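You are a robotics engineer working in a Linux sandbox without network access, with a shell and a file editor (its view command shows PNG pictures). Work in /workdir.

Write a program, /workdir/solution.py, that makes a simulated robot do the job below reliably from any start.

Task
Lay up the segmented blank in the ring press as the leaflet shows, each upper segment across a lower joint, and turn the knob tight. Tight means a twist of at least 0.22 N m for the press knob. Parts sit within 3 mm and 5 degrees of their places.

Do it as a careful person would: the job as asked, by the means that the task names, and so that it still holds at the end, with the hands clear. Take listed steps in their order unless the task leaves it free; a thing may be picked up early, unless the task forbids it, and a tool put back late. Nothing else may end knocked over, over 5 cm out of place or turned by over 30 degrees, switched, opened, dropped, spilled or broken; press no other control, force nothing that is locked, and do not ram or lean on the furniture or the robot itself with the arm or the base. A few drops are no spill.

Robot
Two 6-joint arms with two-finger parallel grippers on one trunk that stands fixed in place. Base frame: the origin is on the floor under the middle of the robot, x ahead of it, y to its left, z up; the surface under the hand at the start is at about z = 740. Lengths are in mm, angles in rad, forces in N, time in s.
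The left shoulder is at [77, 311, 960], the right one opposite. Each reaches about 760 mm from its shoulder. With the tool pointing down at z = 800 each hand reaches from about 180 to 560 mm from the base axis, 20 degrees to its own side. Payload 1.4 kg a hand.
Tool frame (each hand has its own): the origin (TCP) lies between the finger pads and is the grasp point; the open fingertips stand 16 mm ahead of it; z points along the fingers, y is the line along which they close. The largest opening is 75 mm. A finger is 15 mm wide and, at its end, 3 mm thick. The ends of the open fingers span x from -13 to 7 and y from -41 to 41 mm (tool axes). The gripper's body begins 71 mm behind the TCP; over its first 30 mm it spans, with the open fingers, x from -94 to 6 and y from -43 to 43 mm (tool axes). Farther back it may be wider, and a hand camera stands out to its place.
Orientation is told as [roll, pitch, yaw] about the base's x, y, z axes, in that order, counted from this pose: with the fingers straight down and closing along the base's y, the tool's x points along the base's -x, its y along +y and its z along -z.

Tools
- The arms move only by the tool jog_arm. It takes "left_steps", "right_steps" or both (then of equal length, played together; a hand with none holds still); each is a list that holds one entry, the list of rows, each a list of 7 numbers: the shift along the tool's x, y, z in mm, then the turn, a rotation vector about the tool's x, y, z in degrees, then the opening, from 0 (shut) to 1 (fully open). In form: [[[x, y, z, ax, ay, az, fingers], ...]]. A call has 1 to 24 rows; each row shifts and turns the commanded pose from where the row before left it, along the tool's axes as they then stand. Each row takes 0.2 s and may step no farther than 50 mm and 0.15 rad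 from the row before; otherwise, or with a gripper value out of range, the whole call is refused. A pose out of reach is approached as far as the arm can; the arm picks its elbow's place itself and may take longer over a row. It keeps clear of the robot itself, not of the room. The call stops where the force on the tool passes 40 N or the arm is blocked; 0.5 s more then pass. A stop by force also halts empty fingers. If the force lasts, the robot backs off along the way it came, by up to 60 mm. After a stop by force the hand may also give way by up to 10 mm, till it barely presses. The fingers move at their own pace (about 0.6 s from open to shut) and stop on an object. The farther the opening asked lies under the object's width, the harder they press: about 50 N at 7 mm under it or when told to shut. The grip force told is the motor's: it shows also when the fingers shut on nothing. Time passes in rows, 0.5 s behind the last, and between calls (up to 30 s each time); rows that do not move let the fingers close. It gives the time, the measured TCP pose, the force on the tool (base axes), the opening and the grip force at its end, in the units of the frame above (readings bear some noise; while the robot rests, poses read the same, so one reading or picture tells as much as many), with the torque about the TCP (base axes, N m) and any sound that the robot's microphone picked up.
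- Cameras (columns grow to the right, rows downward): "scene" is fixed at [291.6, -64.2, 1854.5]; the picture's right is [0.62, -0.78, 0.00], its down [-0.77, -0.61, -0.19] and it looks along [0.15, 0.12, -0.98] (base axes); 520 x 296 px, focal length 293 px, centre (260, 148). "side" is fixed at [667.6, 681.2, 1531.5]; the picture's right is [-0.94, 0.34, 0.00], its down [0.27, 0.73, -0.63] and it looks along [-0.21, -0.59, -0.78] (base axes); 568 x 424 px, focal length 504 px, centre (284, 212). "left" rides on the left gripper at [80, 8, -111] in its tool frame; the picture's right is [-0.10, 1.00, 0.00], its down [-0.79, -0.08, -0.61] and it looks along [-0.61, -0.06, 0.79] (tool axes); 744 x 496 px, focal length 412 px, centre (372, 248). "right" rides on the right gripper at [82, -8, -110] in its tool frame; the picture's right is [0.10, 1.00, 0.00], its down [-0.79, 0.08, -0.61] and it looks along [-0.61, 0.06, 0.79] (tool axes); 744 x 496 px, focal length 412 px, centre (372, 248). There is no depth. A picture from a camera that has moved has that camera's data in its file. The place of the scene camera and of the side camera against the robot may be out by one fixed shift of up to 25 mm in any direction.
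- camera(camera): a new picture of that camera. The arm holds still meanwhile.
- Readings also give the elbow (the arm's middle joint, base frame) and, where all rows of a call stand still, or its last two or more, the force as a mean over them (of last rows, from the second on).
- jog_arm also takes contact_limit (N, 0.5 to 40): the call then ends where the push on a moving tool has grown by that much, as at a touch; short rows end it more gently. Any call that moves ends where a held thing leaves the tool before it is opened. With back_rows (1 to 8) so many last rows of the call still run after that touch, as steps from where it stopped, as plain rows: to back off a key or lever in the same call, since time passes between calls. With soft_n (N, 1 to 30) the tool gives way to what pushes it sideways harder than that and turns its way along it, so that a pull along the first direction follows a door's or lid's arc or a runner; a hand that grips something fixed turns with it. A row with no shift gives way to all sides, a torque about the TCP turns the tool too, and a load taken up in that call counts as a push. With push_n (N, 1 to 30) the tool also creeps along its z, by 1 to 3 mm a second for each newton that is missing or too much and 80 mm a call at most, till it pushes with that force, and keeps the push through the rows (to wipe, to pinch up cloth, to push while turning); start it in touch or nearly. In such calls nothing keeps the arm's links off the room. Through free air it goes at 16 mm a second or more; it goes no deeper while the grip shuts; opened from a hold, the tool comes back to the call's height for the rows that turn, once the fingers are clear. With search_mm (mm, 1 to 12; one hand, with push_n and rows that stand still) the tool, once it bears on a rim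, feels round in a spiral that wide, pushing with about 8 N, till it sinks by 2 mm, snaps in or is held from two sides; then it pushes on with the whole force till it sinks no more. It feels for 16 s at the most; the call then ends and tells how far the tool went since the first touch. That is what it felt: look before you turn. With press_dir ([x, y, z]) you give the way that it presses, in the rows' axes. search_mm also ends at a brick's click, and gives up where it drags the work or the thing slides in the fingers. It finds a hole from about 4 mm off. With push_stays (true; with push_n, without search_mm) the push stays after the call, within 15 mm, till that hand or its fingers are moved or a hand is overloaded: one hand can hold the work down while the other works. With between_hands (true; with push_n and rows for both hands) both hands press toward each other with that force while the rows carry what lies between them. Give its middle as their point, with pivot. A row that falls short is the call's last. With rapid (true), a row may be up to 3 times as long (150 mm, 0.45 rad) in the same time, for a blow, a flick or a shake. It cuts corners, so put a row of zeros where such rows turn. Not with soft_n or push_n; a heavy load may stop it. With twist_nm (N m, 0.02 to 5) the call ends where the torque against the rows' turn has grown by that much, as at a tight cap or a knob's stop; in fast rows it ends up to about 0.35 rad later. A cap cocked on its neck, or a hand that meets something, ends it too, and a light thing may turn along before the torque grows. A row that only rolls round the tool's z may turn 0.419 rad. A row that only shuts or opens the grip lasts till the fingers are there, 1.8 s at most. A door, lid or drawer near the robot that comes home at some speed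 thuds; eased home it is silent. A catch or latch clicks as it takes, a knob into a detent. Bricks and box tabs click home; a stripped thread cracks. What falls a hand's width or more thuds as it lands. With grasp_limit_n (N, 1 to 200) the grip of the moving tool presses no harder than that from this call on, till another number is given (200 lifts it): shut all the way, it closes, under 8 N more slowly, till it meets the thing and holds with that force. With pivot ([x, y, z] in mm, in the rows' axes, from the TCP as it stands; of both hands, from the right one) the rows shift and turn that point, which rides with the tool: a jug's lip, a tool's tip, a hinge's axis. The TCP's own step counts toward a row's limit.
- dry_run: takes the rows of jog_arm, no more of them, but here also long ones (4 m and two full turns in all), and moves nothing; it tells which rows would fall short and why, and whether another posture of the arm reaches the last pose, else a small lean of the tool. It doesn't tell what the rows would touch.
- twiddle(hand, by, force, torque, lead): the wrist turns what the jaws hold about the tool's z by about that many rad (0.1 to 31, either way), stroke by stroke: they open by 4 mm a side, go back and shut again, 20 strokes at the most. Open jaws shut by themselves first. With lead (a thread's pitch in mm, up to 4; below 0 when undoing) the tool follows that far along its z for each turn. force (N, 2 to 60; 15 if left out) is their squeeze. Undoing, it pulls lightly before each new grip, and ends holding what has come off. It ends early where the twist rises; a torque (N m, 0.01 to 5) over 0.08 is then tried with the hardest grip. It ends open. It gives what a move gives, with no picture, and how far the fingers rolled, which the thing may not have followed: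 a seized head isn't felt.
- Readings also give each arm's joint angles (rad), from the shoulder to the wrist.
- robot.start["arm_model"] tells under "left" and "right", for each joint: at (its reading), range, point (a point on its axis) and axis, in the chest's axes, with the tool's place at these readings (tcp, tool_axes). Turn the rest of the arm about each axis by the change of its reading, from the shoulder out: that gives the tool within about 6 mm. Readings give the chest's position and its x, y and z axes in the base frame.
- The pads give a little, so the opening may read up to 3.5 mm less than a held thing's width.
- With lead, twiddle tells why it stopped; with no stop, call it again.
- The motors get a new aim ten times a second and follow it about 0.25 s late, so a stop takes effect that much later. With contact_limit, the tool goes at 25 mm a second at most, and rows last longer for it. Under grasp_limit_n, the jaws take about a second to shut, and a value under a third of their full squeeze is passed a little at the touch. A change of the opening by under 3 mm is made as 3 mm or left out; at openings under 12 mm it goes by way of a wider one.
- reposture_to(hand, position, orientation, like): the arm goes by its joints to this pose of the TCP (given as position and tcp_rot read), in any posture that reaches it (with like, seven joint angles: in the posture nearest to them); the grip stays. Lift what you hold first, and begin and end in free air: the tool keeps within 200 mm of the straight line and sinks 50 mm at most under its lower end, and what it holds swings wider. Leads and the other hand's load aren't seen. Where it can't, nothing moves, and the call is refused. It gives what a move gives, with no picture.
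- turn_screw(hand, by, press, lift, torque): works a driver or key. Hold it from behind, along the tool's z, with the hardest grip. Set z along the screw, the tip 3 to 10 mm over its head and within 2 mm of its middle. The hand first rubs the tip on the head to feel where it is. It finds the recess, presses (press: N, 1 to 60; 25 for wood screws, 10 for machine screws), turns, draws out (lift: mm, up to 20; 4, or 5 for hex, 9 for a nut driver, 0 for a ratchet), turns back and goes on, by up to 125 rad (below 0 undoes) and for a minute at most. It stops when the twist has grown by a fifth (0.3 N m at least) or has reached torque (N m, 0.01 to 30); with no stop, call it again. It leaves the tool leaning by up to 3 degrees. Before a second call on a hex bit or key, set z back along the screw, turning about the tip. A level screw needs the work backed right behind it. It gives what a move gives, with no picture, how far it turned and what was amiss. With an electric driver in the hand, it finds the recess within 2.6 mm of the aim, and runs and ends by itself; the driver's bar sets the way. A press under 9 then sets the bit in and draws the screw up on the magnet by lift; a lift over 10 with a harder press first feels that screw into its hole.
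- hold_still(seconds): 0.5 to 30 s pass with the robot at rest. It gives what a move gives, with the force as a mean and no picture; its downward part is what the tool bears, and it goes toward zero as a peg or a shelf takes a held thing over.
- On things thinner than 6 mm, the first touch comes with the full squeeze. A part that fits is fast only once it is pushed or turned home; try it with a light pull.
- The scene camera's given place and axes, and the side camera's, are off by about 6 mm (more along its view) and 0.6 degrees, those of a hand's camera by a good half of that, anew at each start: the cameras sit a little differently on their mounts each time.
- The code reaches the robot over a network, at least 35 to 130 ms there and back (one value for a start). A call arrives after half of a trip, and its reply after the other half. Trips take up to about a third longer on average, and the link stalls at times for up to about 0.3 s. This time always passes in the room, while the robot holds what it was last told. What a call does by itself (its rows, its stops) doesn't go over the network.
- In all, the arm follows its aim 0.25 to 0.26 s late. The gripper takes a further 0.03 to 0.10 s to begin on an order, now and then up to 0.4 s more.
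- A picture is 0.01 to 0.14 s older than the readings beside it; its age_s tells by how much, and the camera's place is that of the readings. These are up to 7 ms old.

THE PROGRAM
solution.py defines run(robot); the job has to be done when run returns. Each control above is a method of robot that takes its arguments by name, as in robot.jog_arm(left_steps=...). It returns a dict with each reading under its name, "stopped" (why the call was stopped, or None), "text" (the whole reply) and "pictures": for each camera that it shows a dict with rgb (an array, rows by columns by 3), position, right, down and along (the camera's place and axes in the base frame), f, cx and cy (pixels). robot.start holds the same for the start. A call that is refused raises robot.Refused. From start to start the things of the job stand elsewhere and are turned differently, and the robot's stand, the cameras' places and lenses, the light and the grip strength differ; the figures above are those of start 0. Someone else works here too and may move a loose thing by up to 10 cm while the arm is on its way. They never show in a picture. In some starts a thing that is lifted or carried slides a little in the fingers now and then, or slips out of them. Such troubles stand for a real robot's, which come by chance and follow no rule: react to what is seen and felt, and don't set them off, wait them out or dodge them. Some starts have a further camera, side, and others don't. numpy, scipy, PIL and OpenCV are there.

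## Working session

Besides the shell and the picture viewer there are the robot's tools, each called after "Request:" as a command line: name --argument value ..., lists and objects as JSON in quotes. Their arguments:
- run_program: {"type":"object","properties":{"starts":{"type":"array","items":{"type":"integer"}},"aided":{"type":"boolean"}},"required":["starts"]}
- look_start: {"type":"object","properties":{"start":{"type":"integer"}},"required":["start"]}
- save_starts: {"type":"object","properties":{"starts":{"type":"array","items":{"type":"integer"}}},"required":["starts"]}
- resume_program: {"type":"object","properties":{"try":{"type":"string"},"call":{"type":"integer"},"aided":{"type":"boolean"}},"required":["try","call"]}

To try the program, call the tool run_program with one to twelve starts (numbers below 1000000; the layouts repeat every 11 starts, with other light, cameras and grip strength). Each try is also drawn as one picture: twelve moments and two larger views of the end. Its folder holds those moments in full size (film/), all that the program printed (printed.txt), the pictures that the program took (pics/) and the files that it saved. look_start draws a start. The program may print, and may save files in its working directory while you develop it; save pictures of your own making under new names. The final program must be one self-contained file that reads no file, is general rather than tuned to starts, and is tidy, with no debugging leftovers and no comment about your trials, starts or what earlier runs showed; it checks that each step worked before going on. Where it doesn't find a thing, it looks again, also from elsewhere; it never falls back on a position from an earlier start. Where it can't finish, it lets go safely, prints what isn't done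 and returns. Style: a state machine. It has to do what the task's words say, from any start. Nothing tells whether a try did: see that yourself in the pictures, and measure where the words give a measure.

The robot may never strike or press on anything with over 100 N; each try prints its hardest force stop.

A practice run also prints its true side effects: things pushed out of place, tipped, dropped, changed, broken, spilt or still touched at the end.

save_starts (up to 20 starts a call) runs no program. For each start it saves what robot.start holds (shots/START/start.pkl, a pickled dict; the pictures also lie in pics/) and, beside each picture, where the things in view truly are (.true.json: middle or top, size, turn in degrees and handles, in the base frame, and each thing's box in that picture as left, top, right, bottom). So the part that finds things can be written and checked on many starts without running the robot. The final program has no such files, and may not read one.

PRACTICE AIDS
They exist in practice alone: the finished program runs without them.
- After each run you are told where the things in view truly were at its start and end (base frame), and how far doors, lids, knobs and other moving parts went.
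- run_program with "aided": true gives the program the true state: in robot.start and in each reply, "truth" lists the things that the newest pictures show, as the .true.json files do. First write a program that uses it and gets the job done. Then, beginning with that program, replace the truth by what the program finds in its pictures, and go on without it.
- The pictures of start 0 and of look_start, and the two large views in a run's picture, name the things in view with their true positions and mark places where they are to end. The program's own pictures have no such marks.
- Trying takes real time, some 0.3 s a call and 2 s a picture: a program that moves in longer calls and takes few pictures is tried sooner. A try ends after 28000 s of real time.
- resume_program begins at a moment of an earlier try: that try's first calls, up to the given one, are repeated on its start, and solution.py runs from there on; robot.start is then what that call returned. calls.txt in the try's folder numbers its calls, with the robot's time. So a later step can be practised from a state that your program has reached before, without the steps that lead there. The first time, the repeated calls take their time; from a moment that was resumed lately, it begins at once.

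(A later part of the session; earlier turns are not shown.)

Request:
run_program --starts '[22,23,24,25,26,27,28,29,30,31,32]'

```text
start 22: the program ran to its end; ended at 1261 s after 664 calls; force stops 0; side effects: none; picture: runs/021_start22/film.png
truly, at the start (base frame, mm): ring press middle [570.0, 0.0, 796.0], turned -90.0 degrees; walnut segment middle [418.0, -29.0, 760.0], turned -120.0 degrees; walnut segment middle [384.0, 94.0, 754.0], turned 68.0 degrees; walnut segment middle [387.0, 320.0, 755.0], turned -19.0 degrees; walnut segment middle [430.0, 248.0, 760.0], turned 124.0 degrees; walnut segment middle [525.0, -155.0, 760.0], turned -90.0 degrees; walnut segment middle [403.0, -148.0, 756.0], turned -67.0 degrees; walnut segment middle [361.0, -276.0, 751.0], turned -70.0 degrees; walnut segment middle [298.0, -349.0, 751.0], turned 155.0 degrees; maple segment middle [716.0, 44.0, 760.0], turned -98.0 degrees; maple segment middle [695.0, 149.0, 760.0], turned -34.0 degrees; maple segment middle [525.0, 395.0, 760.0], turned -92.0 degrees; maple segment middle [631.0, 367.0, 760.0], turned 140.0 degrees; padauk segment middle [569.0, 141.0, 760.0], turned -138.0 degrees; padauk segment middle [706.0, -80.0, 760.0], turned 172.0 degrees; padauk segment middle [525.0, -240.0, 760.0], turned -90.0 degrees
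truly, at the end (base frame, mm): ring press middle [489.0, 0.0, 796.0], turned -90.0 degrees; walnut segment middle [490.0, -52.0, 772.0], turned -180.0 degrees; walnut segment middle [437.0, -1.0, 772.0], turned -89.0 degrees; walnut segment middle [526.0, 37.0, 772.0], turned -45.0 degrees; walnut segment middle [453.0, 37.0, 772.0], turned 44.0 degrees; walnut segment middle [527.0, -36.0, 772.0], turned -135.0 degrees; walnut segment middle [490.0, 52.0, 772.0], turned 0.0 degrees; walnut segment middle [541.0, 1.0, 772.0], turned -90.0 degrees; walnut segment middle [453.0, -38.0, 772.0], turned 136.0 degrees; maple segment middle [538.0, 20.0, 794.0], turned -68.0 degrees; maple segment middle [469.0, 48.0, 794.0], turned 23.0 degrees; maple segment middle [525.0, 395.0, 760.0], turned -92.0 degrees; maple segment middle [390.0, -101.0, 754.0], turned 134.0 degrees; padauk segment middle [569.0, 141.0, 760.0], turned -138.0 degrees; padauk segment middle [699.0, -121.0, 760.0], turned -173.0 degrees; padauk segment middle [525.0, -240.0, 760.0], turned -90.0 degrees
[54 123s] TROUBLE the maple segment is not where it was
[127 276s] TROUBLE the maple segment is out of reach
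[147 328s] TROUBLE the maple segment is not where it was
[154 348s] TROUBLE the maple segment on the press cannot be grasped
[172 404s] TROUBLE the maple segment is not where it was
[183 435s] TROUBLE the maple segment is not where it was
[210 510s] TROUBLE the maple segment is not where it was
[216 527s] TROUBLE the maple segment on the press cannot be grasped
[229 564s] TROUBLE the maple segment is out of reach
[620 1136s] TROUBLE the maple segment is not where it was
[635 1177s] TROUBLE the maple segment on the press cannot be grasped
[641 1195s] TROUBLE the maple segment is not where it was
[662 1255s] TROUBLE the maple segment is not where it was
dev limit
Not done: the work took too many steps. Not laid: maple segment, padauk segment, padauk segment, padauk segment, padauk segment, plate, knob. The knob is not known to be tight.

start 23: the program ran to its end; ended at 2059 s after 1200 calls; force stops 0; side effects: none; picture: runs/021_start23/film.png
truly, at the start (base frame, mm): ring press middle [570.0, -40.0, 796.0], turned -89.0 degrees; walnut segment middle [455.0, 92.0, 760.0], turned -78.0 degrees; walnut segment middle [346.0, -60.0, 751.0], turned 62.0 degrees; walnut segment middle [345.0, 334.0, 751.0], turned 164.0 degrees; walnut segment middle [446.0, 357.0, 760.0], turned -75.0 degrees; walnut segment middle [363.0, -195.0, 751.0], turned 63.0 degrees; walnut segment middle [427.0, 14.0, 760.0], turned -18.0 degrees; walnut segment middle [466.0, -446.0, 759.0], turned -134.0 degrees; walnut segment middle [441.0, -307.0, 760.0], turned 132.0 degrees; maple segment middle [700.0, 68.0, 760.0], turned 175.0 degrees; maple segment middle [586.0, 164.0, 760.0], turned -131.0 degrees; maple segment middle [541.0, 320.0, 760.0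], turned 79.0 degrees; maple segment middle [703.0, 237.0, 760.0], turned -80.0 degrees; padauk segment middle [702.0, -13.0, 760.0], turned -71.0 degrees; padauk segment middle [574.0, -185.0, 760.0], turned -1.0 degrees; padauk segment middle [530.0, -280.0, 760.0], turned -89.0 degrees
truly, at the end (base frame, mm): ring press middle [517.0, -64.0, 796.0], turned -102.0 degrees; walnut segment middle [528.0, -14.0, 772.0], turned -12.0 degrees; walnut segment middle [489.0, -20.0, 772.0], turned 33.0 degrees; walnut segment middle [466.0, -53.0, 772.0], turned 78.0 degrees; walnut segment middle [561.0, -36.0, 772.0], turned -57.0 degrees; walnut segment middle [544.0, -108.0, 772.0], turned -147.0 degrees; walnut segment middle [473.0, -91.0, 772.0], turned 123.0 degrees; walnut segment middle [505.0, -115.0, 772.0], turned 168.0 degrees; walnut segment middle [568.0, -75.0, 772.0], turned -102.0 degrees; maple segment middle [524.0, -115.0, 794.0], turned -171.0 degrees; maple segment middle [461.0, -73.0, 794.0], turned 101.0 degrees; maple segment middle [505.0, -14.0, 794.0], turned 11.0 degrees; maple segment middle [566.0, -55.0, 794.0], turned -80.0 degrees; padauk segment middle [558.0, -94.0, 794.0], turned -125.0 degrees; padauk segment middle [472.0, -35.0, 794.0], turned 56.0 degrees; padauk segment middle [482.0, -107.0, 794.0], turned 144.0 degrees
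Not done: the knob does not get tight. Not laid: nothing. The knob is not known to be tight.

start 24: the program ran to its end; ended at 2666 s after 1756 calls; force stops 0; side effects: none; picture: runs/021_start24/film.png
truly, at the start (base frame, mm): ring press middle [573.0, 146.0, 796.0], turned -90.0 degrees; walnut segment middle [366.0, 194.0, 751.0], turned 132.0 degrees; walnut segment middle [439.0, 91.0, 760.0], turned -58.0 degrees; walnut segment middle [418.0, 531.0, 760.0], turned -115.0 degrees; walnut segment middle [321.0, 398.0, 751.0], turned 90.0 degrees; walnut segment middle [495.0, 20.0, 760.0], turned -157.0 degrees; walnut segment middle [308.0, 68.0, 751.0], turned 148.0 degrees; walnut segment middle [461.0, -153.0, 760.0], turned 56.0 degrees; walnut segment middle [445.0, -301.0, 751.0], turned 171.0 degrees; maple segment middle [703.0, 241.0, 760.0], turned 140.0 degrees; maple segment middle [615.0, 291.0, 760.0], turned -116.0 degrees; maple segment middle [589.0, 551.0, 759.0], turned 93.0 degrees; maple segment middle [533.0, 323.0, 760.0], turned 82.0 degrees; padauk segment middle [707.0, 53.0, 760.0], turned -1.0 degrees; padauk segment middle [593.0, -27.0, 760.0], turned 141.0 degrees; padauk segment middle [528.0, -94.0, 760.0], turned -90.0 degrees
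truly, at the end (base frame, mm): ring press middle [252.0, -174.0, 787.0], turned -24.0 degrees; walnut segment middle [272.0, -222.0, 763.0], turned -158.0 degrees; walnut segment middle [205.0, -153.0, 763.0], turned 66.0 degrees; walnut segment middle [231.0, -222.0, 763.0], turned 156.0 degrees; walnut segment middle [273.0, -126.0, 763.0], turned -24.0 degrees; walnut segment middle [233.0, -125.0, 763.0], turned 21.0 degrees; walnut segment middle [300.0, -155.0, 763.0], turned -68.0 degrees; walnut segment middle [203.0, -192.0, 763.0], turned 111.0 degrees; maple segment middle [304.0, -175.0, 785.0], turned -90.0 degrees; maple segment middle [253.0, -225.0, 785.0], turned 179.0 degrees; maple segment middle [202.0, -171.0, 785.0], turned 88.0 degrees; maple segment middle [254.0, -121.0, 785.0], turned -1.0 degrees; padauk segment middle [217.0, -134.0, 785.0], turned 43.0 degrees; padauk segment middle [215.0, -211.0, 785.0], turned 133.0 degrees; padauk segment middle [290.0, -211.0, 785.0], turned -136.0 degrees; padauk segment middle [290.0, -137.0, 785.0], turned -46.0 degrees
[772 1187s] TROUBLE the padauk segment is not where it was
[1135 1706s] TROUBLE the plate is not in the hand as it should be
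[1336 1986s] TROUBLE the press is not where it was
[1585 2386s] TROUBLE the knob does not take the thread
[1748 2652s] TROUBLE the knob does not take the thread
dev limit
The left hand is not clear: the knob is not where it was.
Not done: the work took too many steps. Not laid: knob. The knob is not known to be tight.

start 25: the program ran to its end; ended at 1922 s after 1147 calls; force stops 0; side effects: none; picture: runs/021_start25/film.png
truly, at the start (base frame, mm): ring press middle [570.0, 150.0, 796.0], turned -90.0 degrees; walnut segment middle [395.0, 295.0, 755.0], turned 126.0 degrees; walnut segment middle [433.0, 218.0, 760.0], turned -33.0 degrees; walnut segment middle [307.0, 490.0, 751.0], turned 171.0 degrees; walnut segment middle [366.0, 379.0, 751.0], turned 154.0 degrees; walnut segment middle [433.0, 56.0, 760.0], turned -41.0 degrees; walnut segment middle [358.0, 38.0, 751.0], turned -94.0 degrees; walnut segment middle [463.0, -176.0, 760.0], turned -80.0 degrees; walnut segment middle [444.0, -257.0, 758.0], turned -65.0 degrees; maple segment middle [664.0, 275.0, 760.0], turned 159.0 degrees; maple segment middle [566.0, 319.0, 760.0], turned 162.0 degrees; maple segment middle [614.0, 520.0, 760.0], turned 108.0 degrees; maple segment middle [614.0, 398.0, 760.0], turned -74.0 degrees; padauk segment middle [711.0, 153.0, 760.0], turned 89.0 degrees; padauk segment middle [707.0, 50.0, 760.0], turned -175.0 degrees; padauk segment middle [535.0, -168.0, 760.0], turned 68.0 degrees
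truly, at the end (base frame, mm): ring press middle [486.0, 105.0, 796.0], turned -92.0 degrees; walnut segment middle [448.0, 70.0, 772.0], turned 133.0 degrees; walnut segment middle [538.0, 103.0, 772.0], turned -92.0 degrees; walnut segment middle [434.0, 106.0, 772.0], turned 88.0 degrees; walnut segment middle [451.0, 143.0, 772.0], turned 43.0 degrees; walnut segment middle [522.0, 67.0, 772.0], turned -137.0 degrees; walnut segment middle [524.0, 140.0, 772.0], turned -47.0 degrees; walnut segment middle [485.0, 54.0, 772.0], turned 178.0 degrees; walnut segment middle [488.0, 157.0, 772.0], turned -2.0 degrees; maple segment middle [507.0, 56.0, 794.0], turned -160.0 degrees; maple segment middle [439.0, 77.0, 794.0], turned 110.0 degrees; maple segment middle [471.0, 152.0, 794.0], turned 20.0 degrees; maple segment middle [545.0, 121.0, 794.0], turned -70.0 degrees; padauk segment middle [467.0, 49.0, 794.0], turned 155.0 degrees; padauk segment middle [536.0, 82.0, 794.0], turned -115.0 degrees; padauk segment middle [439.0, 124.0, 794.0], turned 68.0 degrees
[533 843s] TROUBLE the padauk segment is not where it was
[621 960s] TROUBLE the padauk segment is not where it was
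[846 1333s] TROUBLE the knob does not take the thread
[864 1367s] TROUBLE the knob is not where it was
Not done: the knob does not get tight. Not laid: nothing. The knob is not known to be tight.

start 26: the program ran to its end; ended at 2067 s after 1127 calls; force stops 0; side effects: none; picture: runs/021_start26/film.png
truly, at the start (base frame, mm): ring press middle [567.0, 110.0, 796.0], turned -90.0 degrees; walnut segment middle [453.0, 208.0, 760.0], turned -90.0 degrees; walnut segment middle [418.0, 133.0, 760.0], turned -96.0 degrees; walnut segment middle [455.0, 474.0, 760.0], turned -168.0 degrees; walnut segment middle [403.0, 371.0, 756.0], turned 92.0 degrees; walnut segment middle [418.0, 30.0, 760.0], turned 177.0 degrees; walnut segment middle [289.0, 78.0, 751.0], turned 56.0 degrees; walnut segment middle [487.0, -138.0, 760.0], turned -85.0 degrees; walnut segment middle [496.0, -285.0, 760.0], turned -171.0 degrees; maple segment middle [699.0, 129.0, 760.0], turned 73.0 degrees; maple segment middle [579.0, 284.0, 760.0], turned -141.0 degrees; maple segment middle [555.0, 367.0, 760.0], turned 148.0 degrees; maple segment middle [565.0, 436.0, 760.0], turned 124.0 degrees; padauk segment middle [661.0, -46.0, 760.0], turned -90.0 degrees; padauk segment middle [703.0, -9.0, 760.0], turned -91.0 degrees; padauk segment middle [532.0, -31.0, 760.0], turned -156.0 degrees
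truly, at the end (base frame, mm): ring press middle [511.0, 79.0, 796.0], turned -89.0 degrees; walnut segment middle [564.0, 80.0, 772.0], turned -89.0 degrees; walnut segment middle [474.0, 115.0, 772.0], turned 46.0 degrees; walnut segment middle [459.0, 78.0, 772.0], turned 91.0 degrees; walnut segment middle [512.0, 131.0, 772.0], turned 1.0 degrees; walnut segment middle [549.0, 42.0, 772.0], turned -135.0 degrees; walnut segment middle [475.0, 41.0, 772.0], turned 136.0 degrees; walnut segment middle [548.0, 116.0, 772.0], turned -44.0 degrees; walnut segment middle [512.0, 26.0, 772.0], turned -179.0 degrees; maple segment middle [490.0, 192.0, 760.0], turned 7.0 degrees; maple segment middle [559.0, 100.0, 794.0], turned -67.0 degrees; maple segment middle [400.0, -11.0, 760.0], turned -126.0 degrees; maple segment middle [534.0, 31.0, 794.0], turned -157.0 degrees; padauk segment middle [531.0, 129.0, 794.0], turned -22.0 degrees; padauk segment middle [463.0, 100.0, 794.0], turned 69.0 degrees; padauk segment middle [173.0, 28.0, 751.0], turned -80.0 degrees
[361 626s] TROUBLE the maple segment is not where it was
[604 971s] TROUBLE the left arm stopped: stopped in row 3 (left hand): the held thing left the tool; the commanded pose is now the measured one
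[621 996s] TROUBLE the fingers missed the padauk segment
[669 1072s] TROUBLE the left arm stopped: stopped in row 3 (left hand): the held thing left the tool; the commanded pose is now the measured one
[684 1112s] TROUBLE the padauk segment is not where it was
[688 1123s] TROUBLE the padauk segment on the press cannot be grasped
[690 1128s] TROUBLE the padauk segment on the press cannot be grasped
[703 1160s] TROUBLE the padauk segment on the press cannot be grasped
[757 1297s] TROUBLE the padauk segment is not where it was
[940 1728s] TROUBLE the left arm stopped: stopped in row 3 (left hand): the held thing left the tool; the commanded pose is now the measured one
Not done: no further padauk segment was found. Not laid: padauk segment, plate, knob. The knob is not known to be tight.

start 27: the program ran to its end; ended at 1236 s after 756 calls; force stops 0; side effects: none; picture: runs/021_start27/film.png
truly, at the start (base frame, mm): ring press middle [570.0, -50.0, 796.0], turned -90.0 degrees; walnut segment middle [510.0, 86.0, 760.0], turned -76.0 degrees; walnut segment middle [300.0, -7.0, 751.0], turned 5.0 degrees; walnut segment middle [482.0, 358.0, 758.0], turned -122.0 degrees; walnut segment middle [312.0, 232.0, 751.0], turned -9.0 degrees; walnut segment middle [360.0, -97.0, 751.0], turned -65.0 degrees; walnut segment middle [284.0, -115.0, 751.0], turned -78.0 degrees; walnut segment middle [445.0, -434.0, 760.0], turned 11.0 degrees; walnut segment middle [302.0, -426.0, 751.0], turned 102.0 degrees; maple segment middle [660.0, -195.0, 760.0], turned -157.0 degrees; maple segment middle [627.0, 168.0, 760.0], turned 9.0 degrees; maple segment middle [536.0, 207.0, 760.0], turned -122.0 degrees; maple segment middle [544.0,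 285.0, 760.0], turned -151.0 degrees; padauk segment middle [693.0, 24.0, 760.0], turned -100.0 degrees; padauk segment middle [707.0, -121.0, 760.0], turned -180.0 degrees; padauk segment middle [531.0, -301.0, 760.0], turned 21.0 degrees
truly, at the end (base frame, mm): ring press middle [513.0, -49.0, 796.0], turned -91.0 degrees; walnut segment middle [550.0, -12.0, 772.0], turned -46.0 degrees; walnut segment middle [461.0, -48.0, 772.0], turned 90.0 degrees; walnut segment middle [477.0, -11.0, 772.0], turned 44.0 degrees; walnut segment middle [513.0, -101.0, 772.0], turned 180.0 degrees; walnut segment middle [475.0, -85.0, 772.0], turned 134.0 degrees; walnut segment middle [565.0, -49.0, 772.0], turned -90.0 degrees; walnut segment middle [514.0, 3.0, 772.0], turned 0.0 degrees; walnut segment middle [550.0, -86.0, 772.0], turned -135.0 degrees; maple segment middle [533.0, -98.0, 794.0], turned -158.0 degrees; maple segment middle [492.0, 0.0, 794.0], turned 22.0 degrees; maple segment middle [463.0, -68.0, 794.0], turned 112.0 degrees; maple segment middle [562.0, -28.0, 794.0], turned -68.0 degrees; padauk segment middle [493.0, -97.0, 794.0], turned 156.0 degrees; padauk segment middle [219.0, 10.0, 754.0], turned 31.0 degrees; padauk segment middle [464.0, -28.0, 794.0], turned 66.0 degrees
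[178 305s] TROUBLE the walnut segment is not where it was
[191 339s] TROUBLE the walnut segment is not where it was
[589 930s] TROUBLE the right arm stopped: stopped in row 3 (right hand): the held thing left the tool; the commanded pose is now the measured one
Not done: no further padauk segment was found. Not laid: padauk segment, plate, knob. The knob is not known to be tight.

start 28: the program ran to its end; ended at 1645 s after 963 calls; force stops 0; side effects: none; picture: runs/021_start28/film.png
truly, at the start (base frame, mm): ring press middle [570.0, 50.0, 796.0], turned -90.0 degrees; walnut segment middle [432.0, -53.0, 760.0], turned 119.0 degrees; walnut segment middle [455.0, 205.0, 760.0], turned -90.0 degrees; walnut segment middle [369.0, 340.0, 751.0], turned 147.0 degrees; walnut segment middle [403.0, 448.0, 757.0], turned 128.0 degrees; walnut segment middle [428.0, 130.0, 760.0], turned -31.0 degrees; walnut segment middle [357.0, 35.0, 751.0], turned -109.0 degrees; walnut segment middle [434.0, -214.0, 760.0], turned 118.0 degrees; walnut segment middle [493.0, -369.0, 755.0], turned 21.0 degrees; maple segment middle [714.0, 235.0, 760.0], turned -118.0 degrees; maple segment middle [620.0, 257.0, 760.0], turned 149.0 degrees; maple segment middle [544.0, 280.0, 760.0], turned -27.0 degrees; maple segment middle [579.0, 347.0, 760.0], turned -97.0 degrees; padauk segment middle [671.0, -130.0, 760.0], turned 88.0 degrees; padauk segment middle [706.0, 47.0, 760.0], turned 164.0 degrees; padauk segment middle [527.0, -153.0, 760.0], turned -101.0 degrees
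truly, at the end (base frame, mm): ring press middle [498.0, 53.0, 796.0], turned -109.0 degrees; walnut segment middle [451.0, 31.0, 772.0], turned 115.0 degrees; walnut segment middle [545.0, 76.0, 772.0], turned -64.0 degrees; walnut segment middle [476.0, 100.0, 772.0], turned 26.0 degrees; walnut segment middle [515.0, 102.0, 772.0], turned -19.0 degrees; walnut segment middle [547.0, 37.0, 772.0], turned -109.0 degrees; walnut segment middle [522.0, 7.0, 772.0], turned -154.0 degrees; walnut segment middle [482.0, 4.0, 772.0], turned 161.0 degrees; maple segment middle [560.0, 53.0, 794.0], turned -89.0 degrees; maple segment middle [442.0, 45.0, 794.0], turned 96.0 degrees; maple segment middle [496.0, 105.0, 794.0], turned 4.0 degrees; maple segment middle [503.0, 2.0, 794.0], turned -176.0 degrees; padauk segment middle [538.0, 93.0, 794.0], turned -42.0 degrees; padauk segment middle [457.0, 87.0, 794.0], turned 48.0 degrees; padauk segment middle [541.0, 18.0, 794.0], turned -134.0 degrees; padauk segment middle [464.0, 11.0, 794.0], turned 141.0 degrees
[73 150s] TROUBLE the walnut segment is not where it was
Not done: the knob does not get tight. Not laid: nothing. The knob is not known to be tight.

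start 29: the program ran to its end; ended at 1581 s after 896 calls; force stops 3, the hardest at 48 N; side effects: none; picture: runs/021_start29/film.png
truly, at the start (base frame, mm): ring press middle [570.0, -50.0, 796.0], turned -90.0 degrees; walnut segment middle [305.0, -24.0, 751.0], turned -35.0 degrees; walnut segment middle [402.0, -44.0, 757.0], turned 29.0 degrees; walnut segment middle [480.0, 348.0, 760.0], turned -2.0 degrees; walnut segment middle [325.0, 202.0, 751.0], turned -1.0 degrees; walnut segment middle [480.0, -198.0, 760.0], turned -79.0 degrees; walnut segment middle [415.0, -191.0, 760.0], turned -146.0 degrees; walnut segment middle [360.0, -296.0, 751.0], turned 40.0 degrees; walnut segment middle [405.0, -446.0, 758.0], turned 162.0 degrees; maple segment middle [664.0, 148.0, 760.0], turned 126.0 degrees; maple segment middle [702.0, 46.0, 760.0], turned -49.0 degrees; maple segment middle [562.0, 356.0, 759.0], turned -76.0 degrees; maple segment middle [700.0, 218.0, 760.0], turned -174.0 degrees; padauk segment middle [711.0, -155.0, 760.0], turned -133.0 degrees; padauk segment middle [604.0, -251.0, 760.0], turned 150.0 degrees; padauk segment middle [536.0, -188.0, 760.0], turned -72.0 degrees
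truly, at the end (base frame, mm): ring press middle [380.0, -100.0, 793.0], turned 94.0 degrees; walnut segment middle [377.0, -49.0, 769.0], turned 4.0 degrees; walnut segment middle [433.0, -96.0, 773.0], turned -86.0 degrees; walnut segment middle [347.0, -140.0, 767.0], turned 139.0 degrees; walnut segment middle [415.0, -61.0, 772.0], turned -41.0 degrees; walnut segment middle [420.0, -135.0, 772.0], turned -131.0 degrees; walnut segment middle [330.0, -104.0, 766.0], turned 94.0 degrees; walnut segment middle [385.0, -152.0, 770.0], turned -176.0 degrees; walnut segment middle [342.0, -67.0, 767.0], turned 49.0 degrees; maple segment middle [350.0, -54.0, 789.0], turned 27.0 degrees; maple segment middle [329.0, -124.0, 788.0], turned 118.0 degrees; maple segment middle [398.0, -146.0, 793.0], turned -152.0 degrees; maple segment middle [423.0, -77.0, 794.0], turned -62.0 degrees; padauk segment middle [359.0, -151.0, 790.0], turned 163.0 degrees; padauk segment middle [326.0, -85.0, 787.0], turned 72.0 degrees; padauk segment middle [390.0, -51.0, 792.0], turned -18.0 degrees
[209 399s] TROUBLE the walnut segment is not where it was
[765 1257s] TROUBLE the left arm does not reach that far
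[767 1265s] TROUBLE the left arm stopped: stopped in row 21 (left hand): the force on the tool passed its limit at 45 N (the readings are from after the stop); the commanded pose is now the measured one
[772 1275s] TROUBLE the left arm stopped: stopped in row 10 (left hand): the force on the tool passed its limit at 45 N (the readings are from after the stop); the commanded pose is now the measured one
[774 1280s] TROUBLE the left arm stopped: stopped in row 7 (left hand): the force on the tool passed its limit at 48 N (the readings are from after the stop); the commanded pose is now the measured one
[776 1286s] TROUBLE the left arm stopped: stopped in row 15 (left hand): the arm was blocked; the commanded pose is now the measured one
[783 1299s] TROUBLE the knob is not where it was
[805 1353s] TROUBLE the press is not to be seen
[823 1398s] TROUBLE the press is not to be seen
[840 1437s] TROUBLE the press is not to be seen
[858 1482s] TROUBLE the press is not to be seen
[876 1526s] TROUBLE the press is not to be seen
[895 1574s] TROUBLE the press is not to be seen
dev limit
Not done: the work took too many steps. Not laid: knob. The knob is not known to be tight.

start 30: the program ran to its end; ended at 2042 s after 1060 calls; force stops 0; side effects: blank segment15 on the floor; picture: runs/021_start30/film.png
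truly, at the start (base frame, mm): ring press middle [570.0, -50.0, 796.0], turned -90.0 degrees; walnut segment middle [434.0, -9.0, 760.0], turned -101.0 degrees; walnut segment middle [339.0, 91.0, 751.0], turned 126.0 degrees; walnut segment middle [348.0, 303.0, 751.0], turned 25.0 degrees; walnut segment middle [459.0, 374.0, 754.0], turned -4.0 degrees; walnut segment middle [525.0, -205.0, 760.0], turned -90.0 degrees; walnut segment middle [393.0, -122.0, 751.0], turned 110.0 degrees; walnut segment middle [294.0, -342.0, 751.0], turned 107.0 degrees; walnut segment middle [464.0, -441.0, 760.0], turned 102.0 degrees; maple segment middle [698.0, 91.0, 760.0], turned -76.0 degrees; maple segment middle [578.0, 111.0, 760.0], turned 39.0 degrees; maple segment middle [557.0, 204.0, 760.0], turned -18.0 degrees; maple segment middle [621.0, 323.0, 760.0], turned 140.0 degrees; padauk segment middle [740.0, -106.0, 754.0], turned -91.0 degrees; padauk segment middle [689.0, -217.0, 760.0], turned 80.0 degrees; padauk segment middle [525.0, -290.0, 760.0], turned -90.0 degrees
truly, at the end (base frame, mm): ring press middle [494.0, -72.0, 796.0], turned -89.0 degrees; walnut segment middle [494.0, -125.0, 772.0], turned -179.0 degrees; walnut segment middle [493.0, -20.0, 772.0], turned 1.0 degrees; walnut segment middle [530.0, -35.0, 772.0], turned -44.0 degrees; walnut segment middle [442.0, -72.0, 772.0], turned -89.0 degrees; walnut segment middle [457.0, -35.0, 772.0], turned 46.0 degrees; walnut segment middle [457.0, -109.0, 772.0], turned 136.0 degrees; walnut segment middle [546.0, -71.0, 772.0], turned -89.0 degrees; walnut segment middle [531.0, -109.0, 772.0], turned -135.0 degrees; maple segment middle [514.0, -120.0, 794.0], turned -157.0 degrees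; maple segment middle [542.0, -52.0, 794.0], turned -67.0 degrees; maple segment middle [474.0, -23.0, 794.0], turned 23.0 degrees; maple segment middle [445.0, -93.0, 794.0], turned 114.0 degrees; padauk segment middle [740.0, -106.0, 754.0], turned -91.0 degrees; padauk segment middle [689.0, -217.0, 760.0], turned 80.0 degrees; padauk segment middle [349.0, -159.0, 754.0], turned 152.0 degrees
[151 294s] TROUBLE the padauk segment is not where it was
[193 393s] TROUBLE the padauk segment is not where it was
[202 412s] TROUBLE the padauk segment is not where it was
[212 434s] TROUBLE the padauk segment is not where it was
[568 987s] TROUBLE the right arm stopped: stopped in row 3 (right hand): the held thing left the tool; the commanded pose is now the measured one
[637 1124s] TROUBLE the padauk segment is not where it was
[702 1256s] TROUBLE the right arm stopped: stopped in row 3 (right hand): the held thing left the tool; the commanded pose is now the measured one
[747 1356s] TROUBLE the fingers missed the padauk segment
[833 1527s] TROUBLE the right arm stopped: stopped in row 3 (right hand): the held thing left the tool; the commanded pose is now the measured one
[880 1633s] TROUBLE the fingers missed the padauk segment
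[965 1823s] TROUBLE the padauk segment is not where it was
[1011 1934s] TROUBLE the padauk segment is not where it was
[1058 2036s] TROUBLE the fingers missed the padauk segment
dev limit
Not done: the work took too many steps. Not laid: padauk segment, padauk segment, padauk segment, padauk segment, plate, knob. The knob is not known to be tight.

start 31: the program ran to its end; ended at 1675 s after 960 calls; force stops 0; side effects: none; picture: runs/021_start31/film.png
truly, at the start (base frame, mm): ring press middle [570.0, 0.0, 796.0], turned -90.0 degrees; walnut segment middle [424.0, 23.0, 760.0], turned 30.0 degrees; walnut segment middle [424.0, 101.0, 760.0], turned 113.0 degrees; walnut segment middle [391.0, 375.0, 755.0], turned -131.0 degrees; walnut segment middle [416.0, 270.0, 760.0], turned -69.0 degrees; walnut segment middle [358.0, -58.0, 751.0], turned 113.0 degrees; walnut segment middle [500.0, -140.0, 760.0], turned 123.0 degrees; walnut segment middle [298.0, -251.0, 751.0], turned 106.0 degrees; walnut segment middle [437.0, -253.0, 760.0], turned 170.0 degrees; maple segment middle [667.0, 165.0, 760.0], turned 177.0 degrees; maple segment middle [714.0, 70.0, 760.0], turned 79.0 degrees; maple segment middle [604.0, 395.0, 760.0], turned -32.0 degrees; maple segment middle [530.0, 370.0, 760.0], turned -129.0 degrees; padauk segment middle [693.0, -179.0, 760.0], turned 40.0 degrees; padauk segment middle [608.0, -126.0, 760.0], turned 18.0 degrees; padauk segment middle [525.0, -240.0, 760.0], turned -90.0 degrees
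truly, at the end (base frame, mm): ring press middle [496.0, 41.0, 796.0], turned -90.0 degrees; walnut segment middle [459.0, 77.0, 772.0], turned 45.0 degrees; walnut segment middle [532.0, 78.0, 772.0], turned -45.0 degrees; walnut segment middle [459.0, 4.0, 772.0], turned 135.0 degrees; walnut segment middle [548.0, 41.0, 772.0], turned -90.0 degrees; walnut segment middle [495.0, 93.0, 772.0], turned 0.0 degrees; walnut segment middle [533.0, 4.0, 772.0], turned -135.0 degrees; walnut segment middle [444.0, 41.0, 772.0], turned -90.0 degrees; walnut segment middle [496.0, -11.0, 772.0], turned -180.0 degrees; maple segment middle [445.0, 19.0, 794.0], turned 112.0 degrees; maple segment middle [542.0, 57.0, 794.0], turned -69.0 degrees; maple segment middle [473.0, 90.0, 794.0], turned 21.0 degrees; maple segment middle [516.0, -7.0, 794.0], turned -157.0 degrees; padauk segment middle [601.0, -211.0, 760.0], turned 0.0 degrees; padauk segment middle [480.0, 43.0, 787.0], turned 98.0 degrees; padauk segment middle [234.0, 99.0, 751.0], turned -85.0 degrees
[200 379s] TROUBLE the fingers missed the walnut segment
[254 472s] TROUBLE the fingers missed the walnut segment
[384 679s] TROUBLE the fingers missed the maple segment
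[532 903s] TROUBLE the right arm stopped: stopped in row 3 (right hand): the held thing left the tool; the commanded pose is now the measured one
[606 1032s] TROUBLE the right arm stopped: stopped in row 3 (right hand): the held thing left the tool; the commanded pose is now the measured one
[663 1130s] TROUBLE the left arm stopped: stopped in row 3 (left hand): the held thing left the tool; the commanded pose is now the measured one
[760 1286s] TROUBLE the right arm stopped: stopped in row 3 (right hand): the held thing left the tool; the commanded pose is now the measured one
[824 1406s] TROUBLE the right arm stopped: stopped in row 3 (right hand): the held thing left the tool; the commanded pose is now the measured one
[925 1583s] TROUBLE the left arm stopped: stopped in row 3 (left hand): the held thing left the tool; the commanded pose is now the measured one
[942 1630s] TROUBLE the padauk segment on the press cannot be grasped
[946 1639s] TROUBLE the padauk segment on the press cannot be grasped
[953 1654s] TROUBLE the fingers missed the padauk segment
[959 1669s] TROUBLE the padauk segment on the press cannot be grasped
dev limit
Not done: the work took too many steps. Not laid: padauk segment, padauk segment, padauk segment, plate, knob. The knob is not known to be tight.

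start 32: the program ran to its end; ended at 1949 s after 1209 calls; force stops 8, the hardest at 51 N; side effects: blank plate is still touched; blank knob is still touched; picture: runs/021_start32/film.png
truly, at the start (base frame, mm): ring press middle [570.0, 50.0, 796.0], turned -90.0 degrees; walnut segment middle [444.0, 99.0, 760.0], turned 66.0 degrees; walnut segment middle [446.0, -56.0, 760.0], turned -83.0 degrees; walnut segment middle [374.0, 334.0, 751.0], turned 97.0 degrees; walnut segment middle [437.0, 284.0, 760.0], turned 37.0 degrees; walnut segment middle [418.0, 26.0, 760.0], turned 172.0 degrees; walnut segment middle [343.0, -4.0, 751.0], turned -26.0 degrees; walnut segment middle [307.0, -265.0, 751.0], turned 67.0 degrees; walnut segment middle [460.0, -388.0, 751.0], turned 144.0 degrees; maple segment middle [695.0, 89.0, 760.0], turned -84.0 degrees; maple segment middle [667.0, 222.0, 760.0], turned -72.0 degrees; maple segment middle [609.0, 438.0, 760.0], turned 95.0 degrees; maple segment middle [532.0, 184.0, 760.0], turned 7.0 degrees; padauk segment middle [705.0, 14.0, 760.0], turned 140.0 degrees; padauk segment middle [595.0, -105.0, 760.0], turned -90.0 degrees; padauk segment middle [525.0, -190.0, 760.0], turned -90.0 degrees
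truly, at the end (base frame, mm): ring press middle [277.0, -130.0, 787.0], turned -16.0 degrees; walnut segment middle [263.0, -180.0, 763.0], turned 164.0 degrees; walnut segment middle [232.0, -154.0, 763.0], turned 118.0 degrees; walnut segment middle [253.0, -84.0, 763.0], turned 28.0 degrees; walnut segment middle [293.0, -80.0, 763.0], turned -17.0 degrees; walnut segment middle [303.0, -175.0, 763.0], turned -151.0 degrees; walnut segment middle [328.0, -144.0, 763.0], turned -106.0 degrees; walnut segment middle [228.0, -115.0, 763.0], turned 73.0 degrees; walnut segment middle [323.0, -105.0, 763.0], turned -61.0 degrees; maple segment middle [275.0, -76.0, 785.0], turned 6.0 degrees; maple segment middle [284.0, -184.0, 785.0], turned -173.0 degrees; maple segment middle [332.0, -123.0, 785.0], turned -84.0 degrees; maple segment middle [226.0, -134.0, 785.0], turned 94.0 degrees; padauk segment middle [239.0, -94.0, 785.0], turned 49.0 degrees; padauk segment middle [246.0, -172.0, 785.0], turned 142.0 degrees; padauk segment middle [313.0, -88.0, 785.0], turned -39.0 degrees
[192 374s] TROUBLE the walnut segment is not where it was
[1044 1648s] TROUBLE the knob does not take the thread
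[1052 1661s] TROUBLE the knob is not where it was
[1178 1879s] TROUBLE the left arm does not reach that far
[1183 1889s] TROUBLE the left arm stopped: stopped in row 10 (left hand): the force on the tool passed its limit at 46 N (the readings are from after the stop); the commanded pose is now the measured one
[1185 1895s] TROUBLE the left arm stopped: stopped in row 16 (left hand): the force on the tool passed its limit at 44 N (the readings are from after the stop); the commanded pose is now the measured one
[1187 1901s] TROUBLE the left arm stopped: stopped in row 16 (left hand): the force on the tool passed its limit at 44 N (the readings are from after the stop); the commanded pose is now the measured one
[1189 1905s] TROUBLE the left arm stopped: stopped in row 7 (left hand): the force on the tool passed its limit at 51 N (the readings are from after the stop); the commanded pose is now the measured one
[1191 1913s] TROUBLE the left arm stopped: stopped in row 22 (left hand): the force on the tool passed its limit at 43 N (the readings are from after the stop); the commanded pose is now the measured one
[1193 1920s] TROUBLE the left arm stopped: stopped in row 19 (left hand): the force on the tool passed its limit at 43 N (the readings are from after the stop); the commanded pose is now the measured one
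[1197 1926s] TROUBLE the knob is not in the hand as it should be
[1202 1935s] TROUBLE the left arm stopped: stopped in row 11 (left hand): the force on the tool passed its limit at 43 N (the readings are from after the stop); the commanded pose is now the measured one
[1204 1940s] TROUBLE the left arm stopped: stopped in row 13 (left hand): the force on the tool passed its limit at 45 N (the readings are from after the stop); the commanded pose is now the measured one
dev limit
The left hand is not clear: the left arm stopped: stopped in row 12 (left hand): the arm was blocked (hand on something outside); the commanded pose is now the measured one.
Not done: the work took too many steps. Not laid: knob. The knob is not known to be tight.
```

```bash
cd /workdir
cat tmp/lg.sh; for s in 23 28; do echo == $s; grep -E "pick |landed|draw in|LAID|UNSEAT|TROUBLE|width" runs/021_start$s/log.txt | awk '/pick map/{f=1} f' | grep -v "state" | sed 's/  */ /g' | cut -c1-90 | head -75; done
```

```text
#!/bin/sh
# lg.sh run [regex] : upper-case lines of a log
grep -E "^\[[0-9]+ [0-9]+s\] +(${2:-[A-Z]})" /workdir/runs/$1/log.txt | cut -c1-${3:-130}
== 23
[380 710s] pick map [547. 320. 759.] left 6 10
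[388 725s] width 27.00
[402 740s] landed [-0.5 1. 0.3 0.2 -0.2 0.1]
[403 741s] draw in [0.1, -1.9, 0.5, -0.1, 0.1, -0.1]
[405 742s] draw in [0.8, -0.2, 0.6, 0.1, -0.0, -0.4]
[406 744s] width 27.80
[408 745s] LAID map 10 [-0.8 0.8 0.1 0. -0.2 0.2] True
[409 747s] pick map [591. 161. 759.] left 19 11
[415 757s] width 27.00
[429 777s] landed [ 0.3 1.2 0.3 0.3 0.3 -1. ]
[430 778s] draw in [-0.0, -0.9, 0.5, -0.1, -0.1, 0.9]
[431 780s] width 27.80
[433 781s] LAID map 11 [ 0.3 1.9 -0.2 -0. 0.1 -1. ] True
[434 783s] pick map [670. 95. 760.] left 19 None
[442 797s] width 27.00
[451 811s] pick map [478. 115. 759.] right 17 12
[460 829s] width 27.00
[471 842s] landed [ 0. -1. 0.2 -0.7 -1. 0.3]
[472 844s] draw in [0.3, 1.0, 0.6, 0.3, 0.2, -0.2]
[473 845s] width 27.80
[475 846s] LAID map 12 [ 0.5 -0.1 -0.1 0. 0.5 0. ] True
[476 849s] pick map [708. 233. 760.] left 29 None
[485 867s] width 48.80
[494 880s] pick map [565. 112. 759.] left 9 9
[501 892s] width 27.00
[515 907s] landed [-0.4 -0.2 -0.3 -0.7 -0.4 0.7]
[517 909s] LAID map 9 [-0.5 0.4 -0.4 -0. -0.1 0.8] True
[525 927s] pick pad [ 577. -189. 760.] right 5 14
[532 939s] width 27.00
[545 956s] landed [ 0.7 -0.3 -0.1 -0.2 -0.1 -0.1]
[546 957s] draw in [-0.1, -6.0, 0.8, 0.1, 0.0, 0.2]
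[548 959s] draw in [0.3, -1.3, 0.3, 0.4, -0.0, -0.5]
[550 960s] draw in [0.6, -0.2, 0.2, 0.5, -0.1, 0.3]
[551 962s] width 27.80
[553 963s] LAID pad 14 [ 0.2 0.8 -0. -0.1 -0. 0.3] True
[554 965s] pick pad [ 530. -291. 758.] right 14 15
[562 978s] width 27.00
[574 994s] landed [-0.3 -0. 0.2 -0.3 -0.7 -0.3]
[575 996s] draw in [0.1, -7.8, 0.6, 0.1, 0.2, 0.3]
[577 998s] draw in [-0.0, -0.8, 0.4, 0.5, 0.2, 0.2]
[578 999s] width 27.80
[580 1000s] LAID pad 15 [-1.3 1.4 0.1 0. -0. -0.6] True
[581 1003s] pick pad [ 533. -354. 759.] right 8 13
[587 1013s] width 27.00
[603 1032s] landed [-0.4 -0.1 0.4 -0.8 -0. -1. ]
[604 1034s] draw in [0.2, -9.9, 0.6, 0.3, 0.0, 0.9]
[608 1038s] draw in [-0.3, 2.0, 0.4, 1.0, 0.1, -0.3]
[610 1039s] draw in [0.5, -1.2, 0.5, 1.0, 0.3, 0.3]
[614 1043s] draw in [-0.0, 0.9, -0.2, 1.3, 0.2, 0.4]
[618 1046s] draw in [0.3, 0.0, 0.0, 1.2, 0.1, 0.3]
[619 1047s] width 27.80
[621 1048s] LAID pad 13 [ 1.5 0.3 -0. -0.1 -0. -0. ] True
[622 1051s] pick pad [653. -2. 760.] right 59 None
[629 1063s] width 48.80
[638 1078s] pick pad [ 610. -196. 758.] right 17 16
[644 1088s] width 27.00
[661 1105s] landed [-0.4 -0.5 0.2 0.3 -0.6 0.5]
[662 1107s] draw in [0.5, -7.7, 0.6, -0.1, 0.1, -0.4]
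[664 1108s] draw in [0.2, 0.8, 0.6, 0.4, 0.2, -0.2]
[665 1110s] width 27.80
[667 1111s] LAID pad 16 [-2.4 0.3 -0. -0. -0. 0.3] True
[674 1128s] UNSEATED 9 [-3.1 1.4 -0. -0. 0. 1.5]
[674 1128s] pick map [555. -19. 794.] left 9 9
[680 1139s] width 27.00
[705 1162s] landed [-1.4 -0.1 0.2 -0.7 1.7 0.2]
[714 1170s] landed [ 0.2 -0.8 -0.1 -1.1 1. -0.9]
[715 1171s] draw in [-0.5, -7.8, 0.6, 0.4, -0.2, 0.9]
[719 1175s] draw in [-0.0, 0.4, 0.6, 1.2, -0.3, 0.4]
[723 1178s] draw in [-0.0, 0.5, 0.7, 1.2, -0.3, 0.4]
[727 1182s] draw in [0.0, 0.9, 0.7, 1.2, -0.2, 0.3]
[731 1185s] draw in [0.0, 0.9, 0.7, 1.2, -0.2, 0.3]
[732 1186s] width 27.80
[734 1187s] LAID map 9 [ 1.5 -0.5 -0.1 0. -0. -0.7] True
[741 1204s] UNSEATED 10 [-1.3 2.7 -0.1 0. 0.1 1.4]
[741 1204s] UNSEATED 13 [-2.9 2.5 -0.6 0.6 0.3 1.1]
== 28
[369 642s] pick map [550. 280. 760.] left 4 10
[376 657s] width 27.20
[389 671s] landed [ 0.1 0.1 0. 0.3 0.3 -0.1]
[391 673s] LAID map 10 [ 0.2 0.7 -0.1 0. -0.1 -0. ] True
[392 675s] pick map [623. 259. 760.] left 16 11
[398 686s] width 27.00
[414 703s] landed [ 0.7 0.6 -0.4 0.5 0.5 -0.6]
[416 704s] LAID map 11 [-0.6 1.1 -0. -0.1 -0.4 -0.5] True
[417 707s] pick map [582. 346. 760.] left 18 12
[426 725s] width 27.00
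[441 742s] landed [-0.9 -0.5 0.1 0.1 0.9 0.5]
[443 744s] LAID map 12 [-0.5 -0.1 -0.1 -0. 0.4 0.9] True
[444 746s] pick map [717. 234. 760.] left 59 None
[451 758s] width 48.80
[460 770s] pick map [520. 234. 758.] left 6 9
[467 783s] width 27.00
[479 796s] landed [-0.4 -0.4 -0.2 -0.2 0.1 0. ]
[481 797s] LAID map 9 [-0.7 0.2 0.1 0. -0.3 -0.1] True
[488 813s] pick pad [ 528. -271. 760.] right 17 15
[494 824s] width 27.00
[506 841s] landed [ 0.6 0.3 0. -0.7 -1.1 0.2]
[507 842s] draw in [0.1, -9.6, 0.6, 0.3, 0.3, -0.1]
[510 845s] draw in [0.5, -0.6, 0.3, 0.7, 0.1, -0.4]
[511 846s] width 27.90
[513 848s] LAID pad 15 [-1.2 0.5 -0. -0. 0. 1.2] True
[514 850s] pick pad [ 525. -156. 759.] right 19 16
[523 866s] width 27.00
[536 880s] landed [-0.2 -0.5 -0.1 -0.4 0.1 0.9]
[537 882s] draw in [-0.1, -6.8, 0.8, 0.1, -0.0, -0.8]
[539 883s] draw in [0.7, 0.6, 0.4, 0.7, -0.1, -0.4]
[540 884s] width 27.70
[542 886s] LAID pad 16 [-2.6 0.9 -0. 0. -0. 1.8] True
[543 888s] pick pad [663. 52. 760.] left 19 14
[550 904s] width 27.00
[566 922s] landed [ 0.5 -0.3 -0.3 -0.2 0.1 0.2]
[567 924s] draw in [0.3, -6.1, 0.5, 0.1, -0.0, -0.2]
[570 926s] draw in [-1.6, -2.3, -0.7, 0.7, -0.6, -0.1]
[572 927s] draw in [-0.2, -1.8, -0.2, 0.7, -0.5, 0.2]
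[574 929s] draw in [-1.0, -0.9, -0.6, 0.7, -0.5, -0.2]
[575 930s] width 27.70
[577 931s] LAID pad 14 [ 2.1 0.2 -0. -0. 0. 0.4] True
[578 934s] pick pad [ 675. -132. 760.] right 49 None
[587 954s] width 49.20
[597 968s] pick pad [369. -78. 752.] left 5 13
[606 986s] width 27.00
[619 1002s] landed [-0. -0.2 -0.3 -0.1 0. 0.1]
[620 1003s] draw in [-0.2, -6.2, 0.7, 0.1, 0.0, -0.1]
[622 1005s] draw in [0.1, -0.9, 0.8, 0.4, 0.0, -0.3]
[623 1006s] width 27.90
[625 1007s] LAID pad 13 [ 1.3 1.7 0. 0. -0. -0.8] True
[633 1024s] pick pla [ 720. -316. 748.] right 239 17
[640 1037s] width 34.40
[678 1082s] LAID plate [ 0.7 -0.2 1. -0.2 -0.1 -5. ]
[678 1082s] pick kno [682. 324. 749.] left 9 18
[685 1098s] width 35.30
```

```bash
cd /workdir && for s in 26 27 30 31; do echo == $s; grep -B9 -m1 "held thing left" runs/021_start$s/log.txt | sed 's/  */ /g' | cut -c1-150; done; echo; grep -A26 "^\[5[23][0-9] .*width 27.00" runs/021_start28/log.txt | sed 's/  */ /g' | cut -c1-130 | grep -v "press q" | head -24
```

```text
== 26
[596 963s] hold [ 0.4 -2.1 4.1 -0.8 -0.5 0. ] [-0.7, 0.3, 0.7, 0.1, 0.4, -0.0]
[598 965s] held q0.72 s0.52 d[ 0.2 -0. 0.1 0.1 -0.1 -0.1]
[598 965s] press q0.68 s0.22 d[ 0.1 0.2 0.1 0.2 -0. 0. ]
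[598 965s] landed [ 0.7 -0.5 0.2 -0.2 -0.5 -0. ]
[599 966s] draw in [0.3, -8.1, 0.5, 0.0, 0.1, 0.1]
[601 968s] press q0.72 s0.16 d[-0.5 -1. 0. 0.3 -0. -0.2]
[601 968s] draw in [-2.0, 1.6, 0.5, 0.5, -0.2, -0.3]
[603 969s] press q0.74 s0.16 d[-0.3 -0.7 -0.1 -0. 0. -0.1]
[603 969s] draw in [-0.7, 0.4, 0.5, 0.5, -0.2, -0.6]
[604 971s] TROUBLE the left arm stopped: stopped in row 3 (left hand): the held thing left the tool; the commanded pose is now the measured one
== 27
[581 922s] held q0.87 s0.49 d[-0.2 0.1 -0.1 0.1 0.1 -0. ]
[581 922s] press q0.78 s0.20 d[-0.5 0.3 -0.1 0. 0.3 0.1]
[581 922s] hold [-0.9 -1.1 6. -1. 0.2 -0.3] [-0.7, -0.4, -0.3, 0.2, 0.2, 0.2]
[584 924s] held q0.85 s0.49 d[ 0.1 -0. 0. -0.1 -0.1 0. ]
[584 924s] press q0.79 s0.20 d[ 0.1 -0. -0. 0. 0.1 -0. ]
[584 924s] landed [ 0.5 0.4 -0. -0.5 -0.2 -0.3]
[585 925s] draw in [0.1, -10.4, 0.5, 0.2, 0.1, 0.3]
[588 928s] press q0.83 s0.20 d[-0.4 0.5 0.3 0. 0. 0.1]
[588 928s] draw in [-0.4, -0.7, 0.5, 0.7, 0.1, 0.0]
[589 930s] TROUBLE the right arm stopped: stopped in row 3 (right hand): the held thing left the tool; the commanded pose is now the measured one
== 30
[562 981s] held q0.82 s0.50 d[ 0.1 -0. -0.1 -0. -0. -0.1]
[562 981s] press q0.80 s0.17 d[0.2 0.1 0.2 0.1 0. 0.1]
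[562 981s] hold [ 2.3 -1.3 6.4 0.1 0.1 0.4] [-0.9, 0.0, -0.5, -0.3, -0.5, -0.2]
[564 982s] held q0.84 s0.51 d[-0.1 -0. 0. -0.1 0.1 -0. ]
[564 982s] press q0.75 s0.17 d[ 0. 0.1 -0.2 0. -0. -0. ]
[564 982s] landed [ 0.4 -0. 0.4 0.5 0.9 0.4]
[565 984s] draw in [-0.2, -7.9, 0.4, -0.2, -0.2, -0.4]
[567 985s] press q0.84 s0.16 d[-0.2 0.4 0.1 0. 0. 0.2]
[567 985s] draw in [-0.1, 0.0, 0.4, 0.3, -0.3, 0.1]
[568 987s] TROUBLE the right arm stopped: stopped in row 3 (right hand): the held thing left the tool; the commanded pose is now the measured one
== 31
[526 897s] held q0.72 s0.55 d[ 0. -0. -0. 0.1 -0. -0. ]
[526 897s] press q0.71 s0.17 d[-0.4 0.9 -0.1 0.1 -0.1 0.2]
[526 897s] hold [ 1.6 -1.1 6.8 -0.8 0.2 -0.1] [0.3, 0.0, -0.7, 0.2, -0.6, 0.1]
[528 898s] held q0.83 s0.53 d[-0.1 0. 0. -0. 0.2 0.1]
[528 898s] press q0.73 s0.17 d[-0.9 0.7 0.2 -0.2 0.2 -0. ]
[528 898s] landed [-0.6 -0.1 -0.2 -0.5 0.8 0.1]
[529 900s] draw in [0.2, -7.2, 0.5, 0.2, -0.2, -0.1]
[531 902s] press q0.73 s0.15 d[-0.3 -0.1 0.1 0. -0. 0.1]
[531 902s] draw in [-0.5, -0.9, 0.4, 0.7, -0.2, 0.0]
[532 903s] TROUBLE the right arm stopped: stopped in row 3 (right hand): the held thing left the tool; the commanded pose is now the measured one

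[523 866s] width 27.00
[525 868s] held q0.79 s0.87 d[ 2.2 -0. -0.6 -0.6 -0.6 -0.4]
[525 868s] state lay_segment
[528 873s] held q0.83 s0.88 d[-0.1 -0. 0. 0. 0.1 0.1]
[530 876s] held q0.75 s0.61 d[-0.2 -0. -0.2 0. -0.3 0. ]
[530 876s] hold [ 0.6 1.6 8.3 -0.3 -0.5 0.1] [-3.4, -0.2, -1.4, 0.4, 0.8, -0.0]
[534 879s] held q0.79 s0.58 d[ 0.1 -0. 0.1 -0.1 0.1 0. ]
[534 879s] hold [-0.6 0.1 3.5 -0.5 -0.1 0.9] [-0.1, 0.2, 1.0, 0.3, 0.3, -0.5]
[536 880s] held q0.83 s0.43 d[ 0.1 -0. 0.3 0.1 0.5 0. ]
[536 880s] landed [-0.2 -0.5 -0.1 -0.4 0.1 0.9]
[537 882s] draw in [-0.1, -6.8, 0.8, 0.1, -0.0, -0.8]
[539 883s] draw in [0.7, 0.6, 0.4, 0.7, -0.1, -0.4]
[540 884s] width 27.70
[542 886s] fits 0.72 [-2.6 0.9 -0. 0. -0. 1.8] 0.72 [ 2.1 -0.4 7.8 0.4 -12.4 1.4]
[542 886s] laid q0.72 s0.34 d[-2.6 0.9 -0. 0. -0. 1.8]
[542 886s] LAID pad 16 [-2.6 0.9 -0. 0. -0. 1.8] True
[543 888s] state choose
[543 888s] saved 543
[543 888s] state pick
[543 888s] pick pad [663. 52. 760.] left 19 14
[547 898s] refit q0.79 s1.00 d[-0.2 -2. -0.4 -0.1 0.8 0.3]
```

```bash
cd /workdir && ls runs/021_start28/ | grep "v05[234]" | tr '\n' ' '; cat tmp/sv.py
```

```text
v0520.jpg v0525.jpg v0528.jpg v0530.jpg v0534.jpg v0536.jpg v0539.jpg v0542.jpg v0547.jpg import sys,cv2;sys.path.insert(0,'/workdir/tmp')
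from plot import grid
# sv.py run:call ... [crop=x0,y0,x1,y1] [sc=..]
crop=(258,150,858,600);sc=1;cols=2;ims=[]
for a in sys.argv[1:]:
    if a.startswith('crop='): crop=tuple(map(int,a[5:].split(',')))
    elif a.startswith('sc='): sc=float(a[3:])
    elif a.startswith('cols='): cols=int(a[5:])
    else:
        r,ks=a.split(':')
        for k in ks.split(','):
            im=cv2.imread(f'/workdir/runs/{r}/v{int(k):04d}.jpg')[crop[1]:crop[3],crop[0]:crop[2]]
            im=(255*(im/255.)**.75).astype('uint8');im=cv2.resize(im,None,fx=sc,fy=sc,interpolation=cv2.INTER_AREA);cv2.putText(im,f'{r[-6:]}:{k}',(4,16),0,.5,(0,255,255));ims.append(im)
grid(ims,cols)
```

```bash
cd /workdir && ls runs/021_start27/ | grep "v05[89]\|v060" | tr '\n' ' '; ls runs/021_start31/ | grep "v05[234]" | tr '\n' ' '; grep -A14 -m1 "held thing left" runs/021_start27/log.txt | cut -c1-120; sed -n 586,591p runs/021_start27/calls.txt | cut -c1-250; python3 tmp/sv.py 021_start27:584,588 021_start28:536,539,542 021_start31:531 cols=3 sc=0.9
```

```text
v0581.jpg v0584.jpg v0588.jpg v0593.jpg v0601.jpg v0521.jpg v0524.jpg v0526.jpg v0528.jpg v0531.jpg v0536.jpg v0544.jpg [589 930s] TROUBLE the right arm stopped: stopped in row 3 (right hand): the held thing left the tool; the commanded pos
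[589 930s] state recover
[590 932s] state look_again
[593 935s] press q0.83 s0.49 d[ 0.   0.7  0.2  0.  -0.   0.1]
[593 935s] state choose
[593 935s] saved 593
[593 935s] state search
[596 942s] SEARCH ['padauk segment']
[596 942s] state choose
[596 942s] saved 596
[596 942s] state search
[598 947s] SEARCH ['padauk segment']
[598 947s] state choose
[598 947s] saved 598
[598 947s] state search
586 926.9 s jog_arm
587 927.9 s jog_arm
588 928.0 s camera
589 929.8 s jog_arm
590 931.7 s jog_arm
591 934.1 s jog_arm
```

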